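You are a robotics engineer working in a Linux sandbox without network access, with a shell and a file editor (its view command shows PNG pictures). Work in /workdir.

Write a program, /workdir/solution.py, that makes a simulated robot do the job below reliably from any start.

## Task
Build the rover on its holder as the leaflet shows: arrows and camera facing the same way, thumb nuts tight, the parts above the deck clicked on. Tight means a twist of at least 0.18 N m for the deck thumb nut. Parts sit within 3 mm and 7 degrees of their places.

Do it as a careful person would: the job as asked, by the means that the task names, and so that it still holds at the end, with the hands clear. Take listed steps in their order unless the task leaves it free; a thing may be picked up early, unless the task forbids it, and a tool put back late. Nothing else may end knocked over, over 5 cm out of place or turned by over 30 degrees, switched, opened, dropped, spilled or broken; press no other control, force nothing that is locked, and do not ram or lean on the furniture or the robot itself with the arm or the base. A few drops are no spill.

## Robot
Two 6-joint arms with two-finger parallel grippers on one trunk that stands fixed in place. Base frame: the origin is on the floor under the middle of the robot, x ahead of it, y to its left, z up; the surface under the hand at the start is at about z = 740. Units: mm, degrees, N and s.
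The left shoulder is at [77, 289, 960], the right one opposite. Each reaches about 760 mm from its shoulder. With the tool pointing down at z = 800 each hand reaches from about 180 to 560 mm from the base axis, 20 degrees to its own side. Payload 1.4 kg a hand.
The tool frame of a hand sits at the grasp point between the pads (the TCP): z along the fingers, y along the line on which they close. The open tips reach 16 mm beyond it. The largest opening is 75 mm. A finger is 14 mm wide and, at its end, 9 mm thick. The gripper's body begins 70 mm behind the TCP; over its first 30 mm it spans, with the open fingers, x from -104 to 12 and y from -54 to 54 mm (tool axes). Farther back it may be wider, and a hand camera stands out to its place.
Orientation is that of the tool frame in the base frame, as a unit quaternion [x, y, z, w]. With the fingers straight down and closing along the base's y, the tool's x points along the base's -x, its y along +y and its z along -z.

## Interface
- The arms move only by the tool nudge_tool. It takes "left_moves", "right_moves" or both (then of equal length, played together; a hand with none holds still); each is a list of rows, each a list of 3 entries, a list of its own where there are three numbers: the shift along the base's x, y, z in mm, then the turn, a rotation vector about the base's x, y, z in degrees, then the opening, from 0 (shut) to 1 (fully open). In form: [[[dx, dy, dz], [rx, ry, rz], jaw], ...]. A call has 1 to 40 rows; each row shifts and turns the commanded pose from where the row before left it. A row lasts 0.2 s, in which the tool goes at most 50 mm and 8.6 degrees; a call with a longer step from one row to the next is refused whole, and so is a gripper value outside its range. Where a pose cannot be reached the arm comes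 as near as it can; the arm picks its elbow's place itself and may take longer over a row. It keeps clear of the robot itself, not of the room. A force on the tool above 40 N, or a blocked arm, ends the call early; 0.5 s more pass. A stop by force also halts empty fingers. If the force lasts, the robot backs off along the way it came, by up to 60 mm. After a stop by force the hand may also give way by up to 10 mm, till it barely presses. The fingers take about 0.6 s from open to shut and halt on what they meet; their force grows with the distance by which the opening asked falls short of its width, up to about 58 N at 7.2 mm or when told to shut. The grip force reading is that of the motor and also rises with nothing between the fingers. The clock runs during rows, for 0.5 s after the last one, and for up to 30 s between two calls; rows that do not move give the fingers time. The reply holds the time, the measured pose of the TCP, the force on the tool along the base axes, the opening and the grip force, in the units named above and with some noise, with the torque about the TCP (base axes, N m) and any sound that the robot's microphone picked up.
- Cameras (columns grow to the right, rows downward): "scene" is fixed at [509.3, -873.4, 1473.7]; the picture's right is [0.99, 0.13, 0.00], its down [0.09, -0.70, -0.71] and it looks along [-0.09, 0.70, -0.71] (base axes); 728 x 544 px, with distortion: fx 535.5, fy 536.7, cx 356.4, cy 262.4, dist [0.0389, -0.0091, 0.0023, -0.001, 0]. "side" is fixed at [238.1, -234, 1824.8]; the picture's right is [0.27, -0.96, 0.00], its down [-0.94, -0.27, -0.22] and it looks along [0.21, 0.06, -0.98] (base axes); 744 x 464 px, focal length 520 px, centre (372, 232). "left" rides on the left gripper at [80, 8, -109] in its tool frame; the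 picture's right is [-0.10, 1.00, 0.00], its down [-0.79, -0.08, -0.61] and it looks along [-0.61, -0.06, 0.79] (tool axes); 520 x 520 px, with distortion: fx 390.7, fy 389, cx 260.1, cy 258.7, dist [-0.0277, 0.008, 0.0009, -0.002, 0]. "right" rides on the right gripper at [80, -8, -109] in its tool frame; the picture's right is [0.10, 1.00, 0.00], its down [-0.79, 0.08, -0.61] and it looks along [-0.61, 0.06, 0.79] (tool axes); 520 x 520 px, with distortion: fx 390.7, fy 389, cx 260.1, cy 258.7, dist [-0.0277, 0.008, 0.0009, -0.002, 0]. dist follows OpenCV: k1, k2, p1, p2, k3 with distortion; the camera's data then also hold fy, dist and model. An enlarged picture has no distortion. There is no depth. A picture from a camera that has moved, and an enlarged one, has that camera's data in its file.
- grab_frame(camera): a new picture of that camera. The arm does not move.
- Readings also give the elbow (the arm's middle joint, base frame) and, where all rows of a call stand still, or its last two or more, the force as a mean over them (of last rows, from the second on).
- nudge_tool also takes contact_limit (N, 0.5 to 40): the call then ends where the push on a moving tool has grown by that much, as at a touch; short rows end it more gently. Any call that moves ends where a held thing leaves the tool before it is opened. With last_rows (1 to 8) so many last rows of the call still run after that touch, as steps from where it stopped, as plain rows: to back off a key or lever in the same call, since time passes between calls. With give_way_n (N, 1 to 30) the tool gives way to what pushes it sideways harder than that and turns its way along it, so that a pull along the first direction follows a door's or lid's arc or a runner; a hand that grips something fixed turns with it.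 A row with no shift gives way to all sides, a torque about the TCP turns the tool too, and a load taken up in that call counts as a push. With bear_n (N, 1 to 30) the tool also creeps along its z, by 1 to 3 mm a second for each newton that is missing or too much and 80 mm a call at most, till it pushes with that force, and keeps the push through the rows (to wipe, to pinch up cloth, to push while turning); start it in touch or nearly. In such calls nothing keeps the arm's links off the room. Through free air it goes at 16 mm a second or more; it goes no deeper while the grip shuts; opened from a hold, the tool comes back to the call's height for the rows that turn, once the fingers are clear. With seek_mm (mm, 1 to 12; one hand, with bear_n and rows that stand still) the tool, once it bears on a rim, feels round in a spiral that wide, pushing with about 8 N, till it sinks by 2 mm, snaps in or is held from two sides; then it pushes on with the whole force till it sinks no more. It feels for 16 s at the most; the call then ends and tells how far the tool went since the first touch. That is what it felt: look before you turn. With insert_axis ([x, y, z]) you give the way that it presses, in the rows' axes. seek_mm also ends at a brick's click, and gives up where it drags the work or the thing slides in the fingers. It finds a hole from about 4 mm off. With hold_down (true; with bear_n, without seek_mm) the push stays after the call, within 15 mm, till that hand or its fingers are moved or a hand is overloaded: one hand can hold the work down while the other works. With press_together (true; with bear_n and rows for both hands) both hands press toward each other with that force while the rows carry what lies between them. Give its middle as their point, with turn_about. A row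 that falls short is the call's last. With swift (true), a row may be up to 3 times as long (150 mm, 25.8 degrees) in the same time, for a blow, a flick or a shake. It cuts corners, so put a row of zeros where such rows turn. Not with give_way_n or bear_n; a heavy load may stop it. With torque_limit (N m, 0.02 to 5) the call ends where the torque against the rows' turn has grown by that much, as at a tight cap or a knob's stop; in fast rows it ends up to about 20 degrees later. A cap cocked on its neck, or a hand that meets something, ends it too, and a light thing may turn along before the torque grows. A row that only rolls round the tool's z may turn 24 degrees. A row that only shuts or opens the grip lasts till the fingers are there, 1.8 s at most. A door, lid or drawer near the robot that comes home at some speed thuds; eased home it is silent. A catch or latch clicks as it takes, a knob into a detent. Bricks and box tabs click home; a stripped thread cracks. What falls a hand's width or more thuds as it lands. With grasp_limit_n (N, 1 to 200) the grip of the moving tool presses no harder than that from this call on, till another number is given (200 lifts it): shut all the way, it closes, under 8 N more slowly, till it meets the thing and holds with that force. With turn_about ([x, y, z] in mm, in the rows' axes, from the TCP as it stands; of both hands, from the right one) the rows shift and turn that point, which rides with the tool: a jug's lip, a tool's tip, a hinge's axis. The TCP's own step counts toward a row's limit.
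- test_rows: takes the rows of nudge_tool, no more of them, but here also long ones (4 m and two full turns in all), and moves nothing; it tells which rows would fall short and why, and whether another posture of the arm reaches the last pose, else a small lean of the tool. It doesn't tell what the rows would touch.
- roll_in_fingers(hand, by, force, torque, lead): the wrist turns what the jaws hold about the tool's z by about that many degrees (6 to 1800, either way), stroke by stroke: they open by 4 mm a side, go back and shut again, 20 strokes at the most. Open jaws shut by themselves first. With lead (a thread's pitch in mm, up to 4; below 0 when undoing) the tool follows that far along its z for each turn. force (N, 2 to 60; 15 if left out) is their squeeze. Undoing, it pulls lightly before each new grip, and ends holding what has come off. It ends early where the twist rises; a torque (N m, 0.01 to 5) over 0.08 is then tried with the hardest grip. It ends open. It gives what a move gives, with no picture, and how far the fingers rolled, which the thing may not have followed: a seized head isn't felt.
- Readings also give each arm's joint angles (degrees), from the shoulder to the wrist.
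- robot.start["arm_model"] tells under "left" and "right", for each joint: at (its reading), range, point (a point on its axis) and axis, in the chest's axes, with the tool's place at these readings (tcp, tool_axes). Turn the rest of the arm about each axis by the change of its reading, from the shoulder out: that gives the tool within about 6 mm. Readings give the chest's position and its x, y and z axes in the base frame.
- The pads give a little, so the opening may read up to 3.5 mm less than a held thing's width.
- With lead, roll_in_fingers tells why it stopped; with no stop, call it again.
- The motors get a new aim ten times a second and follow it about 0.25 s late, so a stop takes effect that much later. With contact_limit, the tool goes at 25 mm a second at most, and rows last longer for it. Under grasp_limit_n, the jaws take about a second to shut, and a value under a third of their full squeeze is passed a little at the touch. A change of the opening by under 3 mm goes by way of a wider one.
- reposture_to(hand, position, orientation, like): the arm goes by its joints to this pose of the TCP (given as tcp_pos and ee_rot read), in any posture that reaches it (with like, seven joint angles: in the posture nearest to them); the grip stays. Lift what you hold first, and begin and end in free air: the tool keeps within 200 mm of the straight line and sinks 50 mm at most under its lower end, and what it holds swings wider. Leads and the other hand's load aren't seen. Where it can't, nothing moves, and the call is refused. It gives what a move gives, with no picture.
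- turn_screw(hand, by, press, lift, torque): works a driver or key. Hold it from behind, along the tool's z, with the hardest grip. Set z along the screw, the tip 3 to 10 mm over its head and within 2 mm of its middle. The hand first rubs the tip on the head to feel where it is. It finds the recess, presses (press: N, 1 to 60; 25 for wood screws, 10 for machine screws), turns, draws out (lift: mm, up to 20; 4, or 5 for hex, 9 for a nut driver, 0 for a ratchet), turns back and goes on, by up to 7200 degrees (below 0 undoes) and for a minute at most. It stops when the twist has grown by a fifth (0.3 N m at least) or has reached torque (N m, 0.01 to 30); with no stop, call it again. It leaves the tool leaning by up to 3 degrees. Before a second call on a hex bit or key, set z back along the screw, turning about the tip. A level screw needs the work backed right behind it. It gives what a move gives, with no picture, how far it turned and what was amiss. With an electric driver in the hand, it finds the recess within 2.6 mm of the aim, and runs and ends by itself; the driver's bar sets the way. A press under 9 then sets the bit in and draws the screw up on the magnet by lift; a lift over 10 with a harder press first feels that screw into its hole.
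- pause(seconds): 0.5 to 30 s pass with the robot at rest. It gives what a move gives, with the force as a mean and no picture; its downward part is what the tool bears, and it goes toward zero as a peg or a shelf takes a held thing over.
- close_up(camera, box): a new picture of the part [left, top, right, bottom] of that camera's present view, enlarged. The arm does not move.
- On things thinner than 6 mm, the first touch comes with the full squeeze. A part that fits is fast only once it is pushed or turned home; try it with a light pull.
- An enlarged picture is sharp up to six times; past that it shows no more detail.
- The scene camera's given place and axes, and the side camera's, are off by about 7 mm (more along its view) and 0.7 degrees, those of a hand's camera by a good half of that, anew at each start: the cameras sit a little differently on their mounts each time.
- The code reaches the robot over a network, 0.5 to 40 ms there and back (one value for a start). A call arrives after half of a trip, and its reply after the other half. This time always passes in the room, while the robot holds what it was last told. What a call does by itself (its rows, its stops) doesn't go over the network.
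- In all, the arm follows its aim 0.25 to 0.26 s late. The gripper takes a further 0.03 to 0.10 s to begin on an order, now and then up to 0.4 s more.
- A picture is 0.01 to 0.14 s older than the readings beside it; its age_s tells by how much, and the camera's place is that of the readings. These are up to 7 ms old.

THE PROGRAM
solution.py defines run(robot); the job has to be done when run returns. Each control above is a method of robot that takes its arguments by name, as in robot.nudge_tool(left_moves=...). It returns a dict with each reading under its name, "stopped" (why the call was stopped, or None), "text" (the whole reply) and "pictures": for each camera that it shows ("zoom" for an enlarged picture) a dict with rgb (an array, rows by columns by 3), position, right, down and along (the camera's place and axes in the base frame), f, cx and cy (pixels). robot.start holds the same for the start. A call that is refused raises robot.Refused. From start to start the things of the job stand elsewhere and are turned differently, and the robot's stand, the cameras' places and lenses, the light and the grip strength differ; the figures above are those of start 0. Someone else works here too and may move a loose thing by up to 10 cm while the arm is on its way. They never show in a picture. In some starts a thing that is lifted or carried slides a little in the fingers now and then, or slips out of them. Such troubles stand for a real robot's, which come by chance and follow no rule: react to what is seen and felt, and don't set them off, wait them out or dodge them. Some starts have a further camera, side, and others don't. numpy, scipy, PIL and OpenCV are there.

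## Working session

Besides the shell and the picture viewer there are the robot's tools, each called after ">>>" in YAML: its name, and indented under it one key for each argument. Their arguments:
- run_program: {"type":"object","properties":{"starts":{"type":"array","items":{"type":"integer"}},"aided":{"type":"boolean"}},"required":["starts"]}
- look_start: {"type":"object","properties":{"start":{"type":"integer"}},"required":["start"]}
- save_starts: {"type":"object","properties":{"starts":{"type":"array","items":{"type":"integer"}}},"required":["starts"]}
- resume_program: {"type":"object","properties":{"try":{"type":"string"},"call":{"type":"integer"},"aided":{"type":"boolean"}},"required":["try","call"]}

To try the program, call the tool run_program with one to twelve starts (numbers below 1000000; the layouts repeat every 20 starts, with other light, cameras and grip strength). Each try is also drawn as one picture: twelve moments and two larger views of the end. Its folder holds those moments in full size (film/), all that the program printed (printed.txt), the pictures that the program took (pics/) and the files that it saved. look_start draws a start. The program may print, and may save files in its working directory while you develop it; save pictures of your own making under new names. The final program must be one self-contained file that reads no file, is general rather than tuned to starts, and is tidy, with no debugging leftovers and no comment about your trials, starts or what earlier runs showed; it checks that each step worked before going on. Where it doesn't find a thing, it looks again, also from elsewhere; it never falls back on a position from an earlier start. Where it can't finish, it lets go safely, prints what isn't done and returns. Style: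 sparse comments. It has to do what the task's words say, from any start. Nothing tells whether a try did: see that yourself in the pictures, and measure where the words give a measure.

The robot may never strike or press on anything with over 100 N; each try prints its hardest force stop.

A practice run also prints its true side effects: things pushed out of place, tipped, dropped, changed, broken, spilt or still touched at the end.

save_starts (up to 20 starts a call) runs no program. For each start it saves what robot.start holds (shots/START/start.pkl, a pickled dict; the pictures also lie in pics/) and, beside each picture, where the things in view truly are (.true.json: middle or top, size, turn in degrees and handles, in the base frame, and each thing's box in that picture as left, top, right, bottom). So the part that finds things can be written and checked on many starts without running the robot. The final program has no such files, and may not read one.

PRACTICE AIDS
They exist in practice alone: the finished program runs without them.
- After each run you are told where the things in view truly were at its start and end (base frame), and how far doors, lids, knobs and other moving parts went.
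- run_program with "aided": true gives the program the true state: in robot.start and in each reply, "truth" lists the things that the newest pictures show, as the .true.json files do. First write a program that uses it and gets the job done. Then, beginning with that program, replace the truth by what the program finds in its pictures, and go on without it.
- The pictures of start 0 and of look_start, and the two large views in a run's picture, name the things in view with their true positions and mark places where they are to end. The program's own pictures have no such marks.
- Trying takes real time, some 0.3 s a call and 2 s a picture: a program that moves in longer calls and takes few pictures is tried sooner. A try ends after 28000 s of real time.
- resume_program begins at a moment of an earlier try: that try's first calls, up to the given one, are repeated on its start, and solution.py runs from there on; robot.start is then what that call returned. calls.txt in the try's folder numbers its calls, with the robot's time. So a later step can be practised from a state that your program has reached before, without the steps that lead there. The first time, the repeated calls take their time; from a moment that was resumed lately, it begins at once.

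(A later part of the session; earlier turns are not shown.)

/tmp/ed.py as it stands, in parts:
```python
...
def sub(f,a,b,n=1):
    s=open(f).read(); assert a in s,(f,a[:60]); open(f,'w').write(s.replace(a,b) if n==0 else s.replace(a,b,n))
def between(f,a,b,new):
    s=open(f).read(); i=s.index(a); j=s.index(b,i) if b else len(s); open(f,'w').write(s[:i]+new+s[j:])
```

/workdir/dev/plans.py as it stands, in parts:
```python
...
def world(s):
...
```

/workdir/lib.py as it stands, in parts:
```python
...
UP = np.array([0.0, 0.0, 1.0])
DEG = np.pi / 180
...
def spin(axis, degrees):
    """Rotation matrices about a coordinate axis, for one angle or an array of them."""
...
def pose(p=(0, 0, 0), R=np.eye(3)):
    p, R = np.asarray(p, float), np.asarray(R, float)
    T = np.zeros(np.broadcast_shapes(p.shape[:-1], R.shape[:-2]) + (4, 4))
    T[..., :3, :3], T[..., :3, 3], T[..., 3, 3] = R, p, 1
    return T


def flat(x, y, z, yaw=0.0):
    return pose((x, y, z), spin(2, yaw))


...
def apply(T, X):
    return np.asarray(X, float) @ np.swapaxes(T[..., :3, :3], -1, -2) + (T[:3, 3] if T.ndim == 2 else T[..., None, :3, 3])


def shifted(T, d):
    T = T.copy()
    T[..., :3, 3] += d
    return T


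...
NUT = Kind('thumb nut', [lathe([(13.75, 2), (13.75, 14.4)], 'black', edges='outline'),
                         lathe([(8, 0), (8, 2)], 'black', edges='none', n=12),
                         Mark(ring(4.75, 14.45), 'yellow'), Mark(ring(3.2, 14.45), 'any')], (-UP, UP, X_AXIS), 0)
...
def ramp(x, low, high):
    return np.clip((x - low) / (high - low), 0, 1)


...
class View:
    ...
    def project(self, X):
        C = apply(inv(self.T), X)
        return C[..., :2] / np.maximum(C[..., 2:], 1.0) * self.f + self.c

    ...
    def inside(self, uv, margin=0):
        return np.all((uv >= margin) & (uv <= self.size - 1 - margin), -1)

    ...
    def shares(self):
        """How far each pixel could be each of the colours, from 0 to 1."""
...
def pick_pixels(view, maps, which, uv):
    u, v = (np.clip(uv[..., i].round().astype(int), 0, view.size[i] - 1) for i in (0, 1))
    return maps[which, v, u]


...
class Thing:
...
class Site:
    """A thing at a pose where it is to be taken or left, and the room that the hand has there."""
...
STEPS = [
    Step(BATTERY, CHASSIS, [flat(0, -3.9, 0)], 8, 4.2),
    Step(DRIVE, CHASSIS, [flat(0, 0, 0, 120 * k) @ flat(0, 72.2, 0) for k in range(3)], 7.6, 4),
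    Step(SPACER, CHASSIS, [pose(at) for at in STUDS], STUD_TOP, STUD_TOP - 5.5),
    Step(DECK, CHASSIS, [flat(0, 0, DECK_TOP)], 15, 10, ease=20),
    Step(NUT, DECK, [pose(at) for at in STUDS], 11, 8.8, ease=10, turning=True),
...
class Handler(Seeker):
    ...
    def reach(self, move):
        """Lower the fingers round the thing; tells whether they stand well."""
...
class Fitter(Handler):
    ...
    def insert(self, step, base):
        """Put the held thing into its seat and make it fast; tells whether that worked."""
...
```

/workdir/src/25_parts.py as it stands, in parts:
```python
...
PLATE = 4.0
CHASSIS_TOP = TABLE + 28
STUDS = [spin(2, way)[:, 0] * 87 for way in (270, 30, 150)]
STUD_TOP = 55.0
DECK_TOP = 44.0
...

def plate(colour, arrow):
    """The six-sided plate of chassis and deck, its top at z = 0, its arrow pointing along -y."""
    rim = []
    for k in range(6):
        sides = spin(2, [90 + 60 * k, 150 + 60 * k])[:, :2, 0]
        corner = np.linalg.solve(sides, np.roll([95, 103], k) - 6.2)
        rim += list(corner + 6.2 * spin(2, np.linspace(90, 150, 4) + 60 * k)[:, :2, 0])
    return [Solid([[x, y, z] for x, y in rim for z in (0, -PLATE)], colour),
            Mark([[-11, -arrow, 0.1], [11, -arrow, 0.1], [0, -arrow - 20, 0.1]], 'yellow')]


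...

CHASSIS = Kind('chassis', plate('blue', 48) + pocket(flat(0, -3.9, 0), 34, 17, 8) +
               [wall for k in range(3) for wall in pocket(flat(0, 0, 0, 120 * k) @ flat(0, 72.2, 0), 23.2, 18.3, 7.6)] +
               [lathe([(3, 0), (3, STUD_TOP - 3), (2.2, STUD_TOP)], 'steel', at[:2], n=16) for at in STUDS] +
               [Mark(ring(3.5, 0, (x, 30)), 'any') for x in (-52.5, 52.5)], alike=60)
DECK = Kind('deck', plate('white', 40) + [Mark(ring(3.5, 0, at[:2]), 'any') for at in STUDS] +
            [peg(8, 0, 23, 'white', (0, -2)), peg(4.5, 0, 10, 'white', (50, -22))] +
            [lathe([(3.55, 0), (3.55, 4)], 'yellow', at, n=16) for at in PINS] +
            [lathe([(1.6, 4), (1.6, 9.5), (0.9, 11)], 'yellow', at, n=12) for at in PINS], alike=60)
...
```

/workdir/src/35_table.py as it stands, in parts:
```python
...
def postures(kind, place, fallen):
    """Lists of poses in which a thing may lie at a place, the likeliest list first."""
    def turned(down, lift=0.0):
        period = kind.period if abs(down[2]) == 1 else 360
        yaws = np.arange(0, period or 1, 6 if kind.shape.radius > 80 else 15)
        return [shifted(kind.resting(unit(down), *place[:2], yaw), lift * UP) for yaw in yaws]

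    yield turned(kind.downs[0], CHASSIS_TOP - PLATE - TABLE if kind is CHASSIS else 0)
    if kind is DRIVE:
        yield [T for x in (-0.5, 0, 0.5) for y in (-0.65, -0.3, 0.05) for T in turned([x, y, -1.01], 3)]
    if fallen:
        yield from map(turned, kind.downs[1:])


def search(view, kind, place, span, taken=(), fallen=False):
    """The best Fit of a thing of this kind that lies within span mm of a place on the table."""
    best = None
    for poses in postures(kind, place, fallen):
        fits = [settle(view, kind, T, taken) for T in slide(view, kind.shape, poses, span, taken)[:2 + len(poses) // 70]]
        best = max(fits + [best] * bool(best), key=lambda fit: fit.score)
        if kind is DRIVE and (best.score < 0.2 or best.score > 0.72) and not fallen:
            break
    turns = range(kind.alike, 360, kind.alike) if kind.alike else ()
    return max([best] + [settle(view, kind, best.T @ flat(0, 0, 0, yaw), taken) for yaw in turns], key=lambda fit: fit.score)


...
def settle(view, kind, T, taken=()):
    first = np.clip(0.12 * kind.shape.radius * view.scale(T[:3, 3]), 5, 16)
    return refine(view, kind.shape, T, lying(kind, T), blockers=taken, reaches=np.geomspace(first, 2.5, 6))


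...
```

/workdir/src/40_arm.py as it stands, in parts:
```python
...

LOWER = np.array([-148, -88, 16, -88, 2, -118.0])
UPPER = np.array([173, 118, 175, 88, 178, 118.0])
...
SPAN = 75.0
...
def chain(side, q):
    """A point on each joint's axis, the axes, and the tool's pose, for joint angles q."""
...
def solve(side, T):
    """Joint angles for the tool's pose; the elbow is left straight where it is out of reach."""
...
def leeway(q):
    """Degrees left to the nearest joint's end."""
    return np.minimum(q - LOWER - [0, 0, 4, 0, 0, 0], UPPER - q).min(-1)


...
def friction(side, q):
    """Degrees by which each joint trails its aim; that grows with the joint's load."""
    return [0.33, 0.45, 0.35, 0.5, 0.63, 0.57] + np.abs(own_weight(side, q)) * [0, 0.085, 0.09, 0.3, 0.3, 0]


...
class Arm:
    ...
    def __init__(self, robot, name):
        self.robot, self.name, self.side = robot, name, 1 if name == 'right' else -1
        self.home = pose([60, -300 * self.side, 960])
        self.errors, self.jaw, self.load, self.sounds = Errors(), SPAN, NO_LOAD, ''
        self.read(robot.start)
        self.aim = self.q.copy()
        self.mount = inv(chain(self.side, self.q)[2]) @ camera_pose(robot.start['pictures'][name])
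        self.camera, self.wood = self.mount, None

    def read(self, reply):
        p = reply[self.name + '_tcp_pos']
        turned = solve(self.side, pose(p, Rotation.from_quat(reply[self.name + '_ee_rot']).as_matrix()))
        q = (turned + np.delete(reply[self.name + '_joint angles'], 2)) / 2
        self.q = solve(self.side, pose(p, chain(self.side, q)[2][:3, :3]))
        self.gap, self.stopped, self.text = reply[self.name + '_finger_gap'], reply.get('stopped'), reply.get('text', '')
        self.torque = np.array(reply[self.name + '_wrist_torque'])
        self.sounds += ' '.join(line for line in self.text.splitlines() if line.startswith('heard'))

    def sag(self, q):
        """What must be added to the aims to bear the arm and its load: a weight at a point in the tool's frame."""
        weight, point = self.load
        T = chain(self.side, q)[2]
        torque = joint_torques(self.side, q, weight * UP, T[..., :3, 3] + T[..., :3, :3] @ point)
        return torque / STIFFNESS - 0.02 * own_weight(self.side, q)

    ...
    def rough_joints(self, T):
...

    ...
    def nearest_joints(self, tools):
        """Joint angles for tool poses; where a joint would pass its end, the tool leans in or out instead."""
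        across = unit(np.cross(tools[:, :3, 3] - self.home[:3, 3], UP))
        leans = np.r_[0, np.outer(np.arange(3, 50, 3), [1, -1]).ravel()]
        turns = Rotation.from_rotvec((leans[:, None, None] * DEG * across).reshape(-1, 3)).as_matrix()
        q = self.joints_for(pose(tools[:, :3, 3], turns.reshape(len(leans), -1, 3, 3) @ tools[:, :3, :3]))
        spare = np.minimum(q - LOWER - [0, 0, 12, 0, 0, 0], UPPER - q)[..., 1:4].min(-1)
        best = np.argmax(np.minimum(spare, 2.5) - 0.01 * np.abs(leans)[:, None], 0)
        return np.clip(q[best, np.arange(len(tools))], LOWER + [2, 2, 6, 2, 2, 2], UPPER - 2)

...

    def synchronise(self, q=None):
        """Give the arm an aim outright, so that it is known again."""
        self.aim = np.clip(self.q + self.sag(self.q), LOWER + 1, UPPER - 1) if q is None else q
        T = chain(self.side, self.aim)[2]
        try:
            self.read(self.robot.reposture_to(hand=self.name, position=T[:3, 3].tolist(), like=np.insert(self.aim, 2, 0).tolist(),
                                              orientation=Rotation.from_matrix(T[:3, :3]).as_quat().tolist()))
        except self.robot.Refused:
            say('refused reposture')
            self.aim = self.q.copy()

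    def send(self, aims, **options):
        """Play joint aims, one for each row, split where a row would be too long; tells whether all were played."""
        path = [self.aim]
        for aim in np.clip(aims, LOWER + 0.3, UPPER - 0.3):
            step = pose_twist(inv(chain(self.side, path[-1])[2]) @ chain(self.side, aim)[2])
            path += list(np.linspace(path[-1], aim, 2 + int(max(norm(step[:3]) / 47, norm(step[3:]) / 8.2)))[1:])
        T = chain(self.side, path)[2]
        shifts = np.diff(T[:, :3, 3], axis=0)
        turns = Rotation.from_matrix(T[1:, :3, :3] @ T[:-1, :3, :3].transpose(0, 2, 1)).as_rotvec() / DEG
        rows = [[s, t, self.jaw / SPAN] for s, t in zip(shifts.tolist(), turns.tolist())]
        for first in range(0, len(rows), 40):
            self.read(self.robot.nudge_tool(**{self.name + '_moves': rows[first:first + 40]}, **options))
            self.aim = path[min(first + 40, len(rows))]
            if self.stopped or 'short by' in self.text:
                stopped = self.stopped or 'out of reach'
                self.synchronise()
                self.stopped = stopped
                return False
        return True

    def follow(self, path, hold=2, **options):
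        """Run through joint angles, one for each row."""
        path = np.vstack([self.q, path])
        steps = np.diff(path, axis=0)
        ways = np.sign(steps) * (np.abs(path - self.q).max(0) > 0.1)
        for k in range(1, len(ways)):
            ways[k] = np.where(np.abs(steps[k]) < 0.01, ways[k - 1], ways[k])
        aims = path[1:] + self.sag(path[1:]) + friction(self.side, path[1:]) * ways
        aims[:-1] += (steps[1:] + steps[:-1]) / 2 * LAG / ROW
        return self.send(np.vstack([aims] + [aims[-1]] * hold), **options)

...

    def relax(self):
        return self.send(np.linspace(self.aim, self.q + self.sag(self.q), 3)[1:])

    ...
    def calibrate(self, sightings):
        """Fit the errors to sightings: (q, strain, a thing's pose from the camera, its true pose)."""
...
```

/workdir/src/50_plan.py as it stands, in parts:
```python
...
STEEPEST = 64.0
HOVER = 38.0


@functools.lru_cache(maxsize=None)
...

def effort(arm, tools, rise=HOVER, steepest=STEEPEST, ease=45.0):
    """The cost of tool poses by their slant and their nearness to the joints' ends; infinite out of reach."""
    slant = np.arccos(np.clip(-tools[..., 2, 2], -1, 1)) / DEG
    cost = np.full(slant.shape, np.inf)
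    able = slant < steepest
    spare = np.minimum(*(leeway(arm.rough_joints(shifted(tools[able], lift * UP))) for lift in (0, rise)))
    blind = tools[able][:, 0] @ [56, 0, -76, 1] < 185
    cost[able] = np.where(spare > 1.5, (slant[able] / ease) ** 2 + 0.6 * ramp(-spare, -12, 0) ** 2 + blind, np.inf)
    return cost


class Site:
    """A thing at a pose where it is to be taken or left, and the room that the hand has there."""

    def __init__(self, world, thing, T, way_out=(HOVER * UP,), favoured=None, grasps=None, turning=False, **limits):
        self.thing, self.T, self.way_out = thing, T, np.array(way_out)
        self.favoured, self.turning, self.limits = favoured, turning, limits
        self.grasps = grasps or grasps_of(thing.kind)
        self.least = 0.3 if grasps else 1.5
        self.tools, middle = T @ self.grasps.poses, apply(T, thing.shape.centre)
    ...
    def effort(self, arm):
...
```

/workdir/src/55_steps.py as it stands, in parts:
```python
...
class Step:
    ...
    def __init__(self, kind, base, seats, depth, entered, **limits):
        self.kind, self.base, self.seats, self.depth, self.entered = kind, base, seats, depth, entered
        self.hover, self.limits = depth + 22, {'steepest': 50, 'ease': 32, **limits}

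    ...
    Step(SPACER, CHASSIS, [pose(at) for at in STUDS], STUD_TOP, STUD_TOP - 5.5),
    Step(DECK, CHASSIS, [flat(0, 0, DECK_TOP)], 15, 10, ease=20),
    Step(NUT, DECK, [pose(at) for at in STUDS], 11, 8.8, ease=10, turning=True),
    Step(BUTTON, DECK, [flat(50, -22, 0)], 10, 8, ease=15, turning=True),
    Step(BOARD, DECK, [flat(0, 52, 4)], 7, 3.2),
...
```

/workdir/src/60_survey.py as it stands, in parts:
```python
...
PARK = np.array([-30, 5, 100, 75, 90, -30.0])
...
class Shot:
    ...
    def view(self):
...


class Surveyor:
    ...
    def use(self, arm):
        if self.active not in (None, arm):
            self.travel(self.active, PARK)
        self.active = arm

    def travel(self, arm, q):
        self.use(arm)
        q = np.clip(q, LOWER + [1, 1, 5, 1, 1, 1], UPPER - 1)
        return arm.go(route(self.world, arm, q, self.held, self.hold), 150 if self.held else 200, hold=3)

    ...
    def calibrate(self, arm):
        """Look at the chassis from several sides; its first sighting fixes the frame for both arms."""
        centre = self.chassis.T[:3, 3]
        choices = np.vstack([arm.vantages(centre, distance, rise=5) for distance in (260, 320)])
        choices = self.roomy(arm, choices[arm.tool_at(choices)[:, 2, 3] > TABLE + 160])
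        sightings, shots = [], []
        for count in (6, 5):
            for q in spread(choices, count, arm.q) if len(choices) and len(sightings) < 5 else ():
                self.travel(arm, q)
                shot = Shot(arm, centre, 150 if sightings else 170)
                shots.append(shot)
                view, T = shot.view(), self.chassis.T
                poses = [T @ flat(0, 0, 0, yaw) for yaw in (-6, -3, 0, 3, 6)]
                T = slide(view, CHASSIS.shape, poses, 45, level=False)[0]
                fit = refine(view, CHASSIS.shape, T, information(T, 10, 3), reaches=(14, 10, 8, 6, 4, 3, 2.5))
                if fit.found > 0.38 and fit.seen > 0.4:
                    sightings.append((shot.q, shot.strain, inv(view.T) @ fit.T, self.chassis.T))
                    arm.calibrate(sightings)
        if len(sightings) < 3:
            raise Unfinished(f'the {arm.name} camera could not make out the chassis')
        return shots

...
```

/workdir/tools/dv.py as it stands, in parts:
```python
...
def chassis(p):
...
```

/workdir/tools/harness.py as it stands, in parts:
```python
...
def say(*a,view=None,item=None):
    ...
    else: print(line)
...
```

```bash
cd /workdir
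cat > dev/e.py <<'E'
from ed import *
f='src/25_parts.py'
sub(f,"CHASSIS_TOP = TABLE + 28","CHASSIS_TOP = TABLE + 30")
sub(f,"STUD_TOP = 55.0","STUD_TOP = 53.3")
sub(f,"def plate(colour, arrow):","def plate(colour, arrow, thickness):")
sub(f,"for z in (0, -PLATE)], colour)","for z in (0, -thickness)], colour)")
sub(f,"plate('blue', 48)","plate('blue', 48, 5)")
sub(f,"plate('white', 40)","plate('white', 40, PLATE)")
f='src/35_table.py'
sub(f,"CHASSIS_TOP - PLATE - TABLE if kind is CHASSIS","CHASSIS_TOP - 5 - TABLE if kind is CHASSIS")
sub(f,'''    return max([best] + [settle(view, kind, best.T @ flat(0, 0, 0, yaw), taken) for yaw in turns], key=lambda fit: fit.score)
''','''    best = max([best] + [settle(view, kind, best.T @ flat(0, 0, 0, yaw), taken) for yaw in turns], key=lambda fit: fit.score)
    return settle(view, kind, by_arrow(view, kind, best.T), taken) if kind in (CHASSIS, DECK) else best


def by_arrow(view, kind, T):
    """A plate's pose, turned by sixths until its arrow is where the view shows yellow."""
    corners = kind.shape.pieces[1].points
    poses = T @ pose(R=spin(2, np.arange(0, 360, 60)))
    uv = view.project(apply(poses, (corners + 2 * corners.mean(0)) / 3).reshape(-1, 3))
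    yellow = (pick_pixels(view, view.shares(), COLOURS.index('yellow'), uv) * view.inside(uv)).reshape(6, -1).mean(1)
    return poses[np.argmax(yellow)] if yellow.max() > yellow[0] + 0.5 else T
''')
f='src/60_survey.py'
sub(f,'''                    arm.calibrate(sightings)
''','''                    arm.calibrate(sightings)
                    self.chassis.T = self.chassis.T @ inv(fit.T) @ by_arrow(view, CHASSIS, fit.T)
''')
sub(f,'''        if self.active not in (None, arm):
            self.travel(self.active, PARK)
        self.active = arm
''','''        if self.active not in (None, arm):
            self.travel(self.active, PARK)
            arm.refresh(0)
        self.active = arm
''')
sub(f,'''        q = np.clip(q, LOWER + [1, 1, 5, 1, 1, 1], UPPER - 1)
''','''        arm.refresh()
        q = np.clip(q, LOWER + [1, 1, 3, 1, 1, 1], UPPER - 1)
''')
f='src/40_arm.py'
sub(f,"LOWER = np.array([-148, -88, 16, -88, 2, -118.0])","LOWER = np.array([-148, -88, 24, -88, 2, -118.0])")
sub(f,"q - LOWER - [0, 0, 4, 0, 0, 0], UPPER - q).min(-1)","q - LOWER - [0, 0, 1, 0, 0, 0], UPPER - q).min(-1)")
sub(f,"q - LOWER - [0, 0, 12, 0, 0, 0]","q - LOWER - [0, 0, 7, 0, 0, 0]")
sub(f,"LOWER + [2, 2, 6, 2, 2, 2]","LOWER + [2, 2, 3, 2, 2, 2]")
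sub(f,"        self.aim = self.q.copy()\n        self.mount","        self.aim, self.rows = self.q.copy(), 0\n        self.mount")
sub(f,'''        q = (turned + np.delete(reply[self.name + '_joint angles'], 2)) / 2
        self.q = solve(self.side, pose(p, chain(self.side, q)[2][:3, :3]))
''','''        joints = np.delete(reply[self.name + '_joint angles'], 2)
        self.q = solve(self.side, pose(p, chain(self.side, (turned + joints) / 2)[2][:3, :3]))
        self.overstretched = joints[2] < 18
''')
between(f,"    def synchronise(self","    def send(self",'''    def synchronise(self, q=None):
        """Give the arm an aim outright, so that it is known again; tells whether the arm took it."""
        if q is None:
            self.aim = self.q.copy()
            q = self.q + self.sag(self.q) + self.overstretched * np.array([0, -18, 28, -12, 0, 0])
        q = np.clip(q, LOWER + 0.3, UPPER - 0.3)
        T = chain(self.side, q)[2]
        try:
            self.read(self.robot.reposture_to(hand=self.name, position=T[:3, 3].tolist(), like=np.insert(q, 2, 0).tolist(),
                                              orientation=Rotation.from_matrix(T[:3, :3]).as_quat().tolist()))
        except self.robot.Refused:
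            say('refused reposture')
            return False
        self.aim, self.rows = q, 0
        return True

    def refresh(self, rows=100):
        """The sum of many rows drifts, and a stop of either arm resets both: give the aim outright now and then."""
        if self.rows >= rows:
            self.synchronise(self.aim)

''')
sub(f,'''            self.aim = path[min(first + 40, len(rows))]
            if self.stopped or 'short by' in self.text:''','''            self.aim = path[min(first + 40, len(rows))]
            self.rows += len(rows[first:first + 40])
            if self.stopped or self.overstretched or 'short by' in self.text:''')
sub(f,'''        aims = path[1:] + self.sag(path[1:]) + friction(self.side, path[1:]) * ways
''','''        lead = friction(self.side, path[1:])
        if np.abs(path - self.q).max() < 3:
            lead = np.clip((self.aim - self.q - self.sag(self.q)) * ways, lead, 1.4 * lead)
        aims = path[1:] + self.sag(path[1:]) + lead * ways
''')
sub(f,'''    def relax(self):''','''    def seek(self, force, width):
        """Let the arm feel round for a hole, pressing down."""
        rows = [[[0, 0, 0], [0, 0, 0], self.jaw / SPAN]] * 2
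        self.read(self.robot.nudge_tool(**{self.name + '_moves': rows}, bear_n=force, seek_mm=width, insert_axis=[0, 0, -1]))
        self.synchronise()

    def relax(self):''')
f='src/50_plan.py'
between(f,"def effort(arm","class Site:",'''def effort(arm, tools, rise=HOVER, steepest=STEEPEST, ease=45.0, care=0.6, least_bend=0):
    """The cost of tool poses by their slant, a stretched elbow and the joints' ends; infinite out of reach."""
    slant = np.arccos(np.clip(-tools[..., 2, 2], -1, 1)) / DEG
    cost = np.full(slant.shape, np.inf)
    able = slant < steepest
    low, high = (arm.rough_joints(shifted(tools[able], lift * UP)) for lift in (0, rise))
    spare, bend = np.minimum(leeway(low), leeway(high)), np.minimum(low[:, 2], high[:, 2])
    strain = ramp(-spare, -12, 0) ** 2 + 1.5 * ramp(-bend, -64, -27) ** 2
    blind = tools[able][:, 0] @ [56, 0, -76, 1] < 185
    cost[able] = np.where((spare > 1.5) & (bend > least_bend), (slant[able] / ease) ** 2 + care * strain + blind, np.inf)
    return cost


''')
f='src/55_steps.py'
sub(f,"{'steepest': 50, 'ease': 32, **limits}","{'steepest': 50, 'ease': 32, 'care': 1.4, **limits}")
sub(f,"flat(0, 0, DECK_TOP)], 15, 10, ease=20)","flat(0, 0, DECK_TOP)], 13.3, 8.5, ease=20)")
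sub(f,"STUDS], 11, 8.8, ease=10, turning=True)","STUDS], 9.3, 7.5, ease=22, least_bend=SUPPLE, turning=True)")
sub(f,"10, 8, ease=15, turning=True)","10, 8, ease=22, least_bend=SUPPLE, turning=True)")
sub('src/50_plan.py',"HOVER = 38.0\n","HOVER = 38.0\nSUPPLE = 44.0\n")
E
./py dev/e.py; cat dev/stock.py dev/plans.py
```

```text
from harness import *
from dv import ov,mont,KIND,true_pose
from lay import truth
CH={3:(400,-230,-90),4:(438,14,-135),6:(450,-180,-90),8:(450,-230,-90),14:(400,-180,-90),15:(400,-180,-90),18:(400,-180,-90)}
def frame(s,b):
    c=CH.get(s%20,(450,-130,-90)); return b.chassis.T@inv(flat(c[0],c[1],768,c[2])@flat(0,4,0))
def draw(b,n=1):
    im=np.zeros(GRID.shape[:2]+(3,),'u1'); w=b.world; im[w.open_table>0]=(190,160,110); im[w.fixtures]=(90,90,90); im=cv2.resize(im,None,fx=1.5,fy=1.5,interpolation=0)
    P=lambda X:((X[...,:2]-GRID[0,0])/2)[...,::-1].round().astype('i4')
    col=dict(blue=(40,80,220),white=(255,255,255),black=(0,0,0),green=(0,160,0),yellow=(255,230,0),red=(255,0,0),grey=(130,130,130),steel=(200,200,220),wood=(255,130,0))
    for t in sorted(w.things,key=lambda t:t.middle[2]):
        for so in t.shape.solids: cv2.fillConvexPoly(im,cv2.convexHull(P(apply(t.T,so.points))),col[so.colour])
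    for d in w.doubts: cv2.circle(im,P(d[0]).tolist(),6,(255,0,255),1)
    return im[::-1,::-1].copy()
if __name__=='__main__':
    ims=[]
    for s in map(int,sys.argv[1:]):
        b,V,n=load(f'runs/017_start{s}/survey.pkl'); V=[View(p,T,w,[(hand_shape(75),tool)]) for p,T,w,tool in V]; t0=time.time()
        b.take_stock(V); dump(b,f'/tmp/w{s}.pkl'); F=frame(s,b); left=[t for t in truth(s) if t['name'] in KIND and 'chassis' not in t['name']]; out=[]; errs=[]
        for th in b.world.things:
            k=th.kind; c=apply(inv(F),th.middle)
            if k in(CHASSIS,REST): continue
            t=[t for t in left if KIND[t['name']] is k and norm(c-t['centre'])<18]
            if t:
                left.remove(t[0]); e=pose_twist(inv(true_pose(t[0]))@inv(F)@th.T); a=abs(wrap(e[5],k.period)) if k.period else 0; errs.append(norm(c-t[0]['centre']))
                if a>5 or norm(e[3:5])>6 and k.period or th.trust<.5: out.append(f'{k.name} err {e.round().tolist()} {th.trust:.2f}')
            else: out.append(f'FALSE {k.name} {c.round()} {th.trust:.2f}')
        print(s,round(time.time()-t0),np.round([np.median(errs),max(errs)],1),out,'MISSED',[(t['name'],t['centre']) for t in left],'doubts',len(b.world.doubts)); ims.append(draw(b))
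    mont(ims,f'v/a{sys.argv[1]}.png',2)
from harness import *
from dv import KIND,true_pose
from lay import truth
sys.path.insert(0,'dev'); from stock import frame
def slant(T): return round(float(angle(T[:3,2],-UP)))
def world(s):
    b=load(f'/tmp/w{s}.pkl'); w=b.world; F=frame(s,b)
    for th in list(w.things):
        if th.loose and not [t for t in truth(s) if KIND.get(t['name']) is th.kind and norm(apply(F,t['centre'])-th.middle)<18]: w.things.remove(th)
    for t in truth(s):
        k=KIND.get(t['name'])
        if k in KIT and not [th for th in w.things if th.kind is k and norm(apply(F,t['centre'])-th.middle)<18]: w.things.append(Thing(k,F@true_pose(t)))
    for th in w.things:
        if th.loose and th.kind is not DRIVE or th.kind is REST: th.T[2,3]+=TABLE-apply(th.T,th.shape.points)[:,2].min()
    return b
if __name__=='__main__':
  for s in map(int,sys.argv[1:]):
    b=world(s); w=b.world; out=[]; T0=time.time(); bases={CHASSIS:b.chassis}
    for step in STEPS:
        seats={k:bases[step.base].T@S for k,S in enumerate(step.seats)}; n=0
        while seats and n<10:
            n+=1; things=[t for t in w.things if t.kind is step.kind and t.loose]; t0=time.time()
            r=choose(w,b.arms,step,things,seats,b.chassis.T)
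            if not r[0]:
                out.append(f'**{step.kind.name[-6:]} NONE {things[0].middle.round()}**'); things[0].T=seats.popitem()[1]; things[0].loose=False; bases[step.kind]=things[0]; continue
            m,k=r; t=m.thing; out.append(f"{step.kind.name[-6:]}{'>' if k is None else ''}:{m.arm.name[0]}{slant(t.T@m.grasp)}/{slant(m.goal@m.grasp)} c{m.cost:.1f}"+('x' if len(m.start.way_out)>1 else '')+(f' ({time.time()-t0:.0f}s)' if time.time()-t0>3 else ''))
            t.T=m.goal
            if k is not None: t.T=seats.pop(k); t.loose=False; bases[step.kind]=t
    print(s,round(time.time()-T0),'; '.join(out),flush=True)
```

```bash
cd /workdir && cat > dev/t.py <<'E'
from harness import *
sys.path.insert(0,'dev'); from plans import *
for s in (1,4,14,3,6):
    b=world(s); w=b.world; w.things=[t for t in w.things if not t.loose and t.kind is not DECK]
    deck=Thing(DECK,b.chassis.T@flat(0,0,44)); deck.loose=False; w.things.append(deck); nut=Thing(NUT,flat(400,100,740)); step=STEPS[4]
    for S in step.seats:
        site=Site(w,nut,deck.T@S,[21*UP],**{k:v for k,v in step.limits.items() if k!='turning'}); o=[]
        for arm in b.arms:
            c=site.effort(arm); ahead=np.cumprod([np.roll(c<np.inf,k,0) for k in range(24)],0).sum(0).max(0)
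            g=site.grasps; tilt=np.round(np.arctan2(g.poses[0,:,2,0],-g.poses[0,:,2,2])/DEG).astype(int)
            d={int(t):15*int(a) for t,a in sorted(zip(tilt,ahead)) if a and abs(t)<=45}
            if d: o.append(f'{arm.name[0]} {d}')
        print(s,site.T[:2,3].round(),*o)
E
./py dev/t.py
```

```text
1 [ 355. -126.] l {-45: 150, -38: 150, -30: 135, -23: 120, 7: 15, 15: 15, 22: 15, 30: 15, 38: 15, 45: 15} r {-45: 195, -38: 195, -30: 225, -23: 225, -15: 225, -7: 225, 0: 255, 7: 255, 15: 255, 22: 255, 30: 90, 38: 90, 45: 75}
1 [ 481. -208.] r {-45: 195, -38: 195, -30: 210, -23: 225, -15: 225, -7: 240, 0: 240, 7: 105, 15: 75, 22: 60, 30: 60, 38: 60, 45: 45}
1 [489. -58.] l {-45: 120, -38: 120, -30: 90, 38: 15, 45: 15} r {-45: 165, -38: 165, -30: 195, -23: 195, -15: 225, -7: 90, 0: 45, 7: 45, 15: 45, 22: 45, 30: 30, 38: 30, 45: 30}
4 [380.  68.] l {-45: 180, -38: 210, -30: 210, -23: 210, -15: 240, -7: 240, 0: 240, 7: 240, 15: 255, 22: 105, 30: 90, 38: 75, 45: 60} r {-45: 180, -38: 180, -30: 180, -23: 195, -15: 210, -7: 90, 0: 45, 7: 45, 15: 45, 22: 45, 30: 45, 38: 45, 45: 30}
4 [427. -75.] l {-45: 165, -38: 165, -30: 165, -23: 165, -15: 135, 0: 15, 7: 30, 15: 30, 22: 30, 30: 30, 38: 30, 45: 30} r {-45: 195, -38: 195, -30: 225, -23: 225, -15: 225, -7: 225, 0: 255, 7: 255, 15: 90, 22: 75, 30: 60, 38: 60, 45: 45}
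4 [528.  37.] l {-45: 165, -38: 150, -30: 135, -23: 135, -15: 15, 7: 15, 15: 30, 22: 30, 30: 30, 38: 30, 45: 30} r {-45: 120, -38: 105, -30: 75, 22: 15, 30: 15, 38: 15, 45: 15}
14 [ 312. -172.] l {-45: 135, -38: 135, -30: 120, -23: 75, 15: 15, 22: 15, 30: 15, 38: 15, 45: 15} r {-45: 180, -38: 195, -30: 210, -23: 210, -15: 225, -7: 240, 0: 240, 7: 255, 15: 270, 22: 270, 30: 270, 38: 120, 45: 105}
14 [ 445. -243.] r {-45: 180, -38: 210, -30: 210, -23: 210, -15: 240, -7: 240, 0: 240, 7: 240, 15: 255, 22: 90, 30: 75, 38: 75, 45: 60}
14 [440. -92.] l {-45: 135, -38: 120, -30: 105, 22: 15, 30: 15, 38: 15, 45: 15} r {-45: 195, -38: 210, -30: 210, -23: 225, -15: 225, -7: 240, 0: 240, 7: 120, 15: 75, 22: 75, 30: 60, 38: 60, 45: 45}
3 [ 318. -230.] l {-45: 105, -38: 90, -30: 30, 38: 15} r {-45: 165, -38: 195, -30: 195, -23: 225, -15: 225, -7: 255, 0: 255, 7: 255, 15: 255, 22: 285, 30: 285, 38: 285, 45: 105}
3 [ 450. -302.] r {-45: 195, -38: 195, -30: 210, -23: 225, -15: 225, -7: 240, 0: 255, 7: 255, 15: 255, 22: 90, 30: 75, 38: 60, 45: 60}
3 [ 446. -152.] l {-45: 105, -38: 75} r {-45: 195, -38: 210, -30: 210, -23: 225, -15: 240, -7: 240, 0: 240, 7: 240, 15: 120, 22: 90, 30: 75, 38: 60, 45: 60}
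6 [ 379. -172.] l {-45: 120, -38: 105, -30: 75, 22: 15, 30: 15, 38: 15, 45: 15} r {-45: 180, -38: 210, -30: 210, -23: 210, -15: 240, -7: 240, 0: 240, 7: 255, 15: 270, 22: 270, 30: 270, 38: 105, 45: 90}
6 [ 510. -246.] r {-45: 195, -38: 210, -30: 210, -23: 225, -15: 240, -7: 240, 0: 240, 7: 240, 15: 90, 22: 75, 30: 75, 38: 60, 45: 60}
6 [509. -95.] l {-45: 90, -38: 60, 45: 15} r {-45: 195, -38: 210, -30: 210, -23: 225, -15: 240, -7: 240, 0: 105, 7: 60, 15: 45, 22: 60, 30: 45, 38: 45, 45: 45}
```

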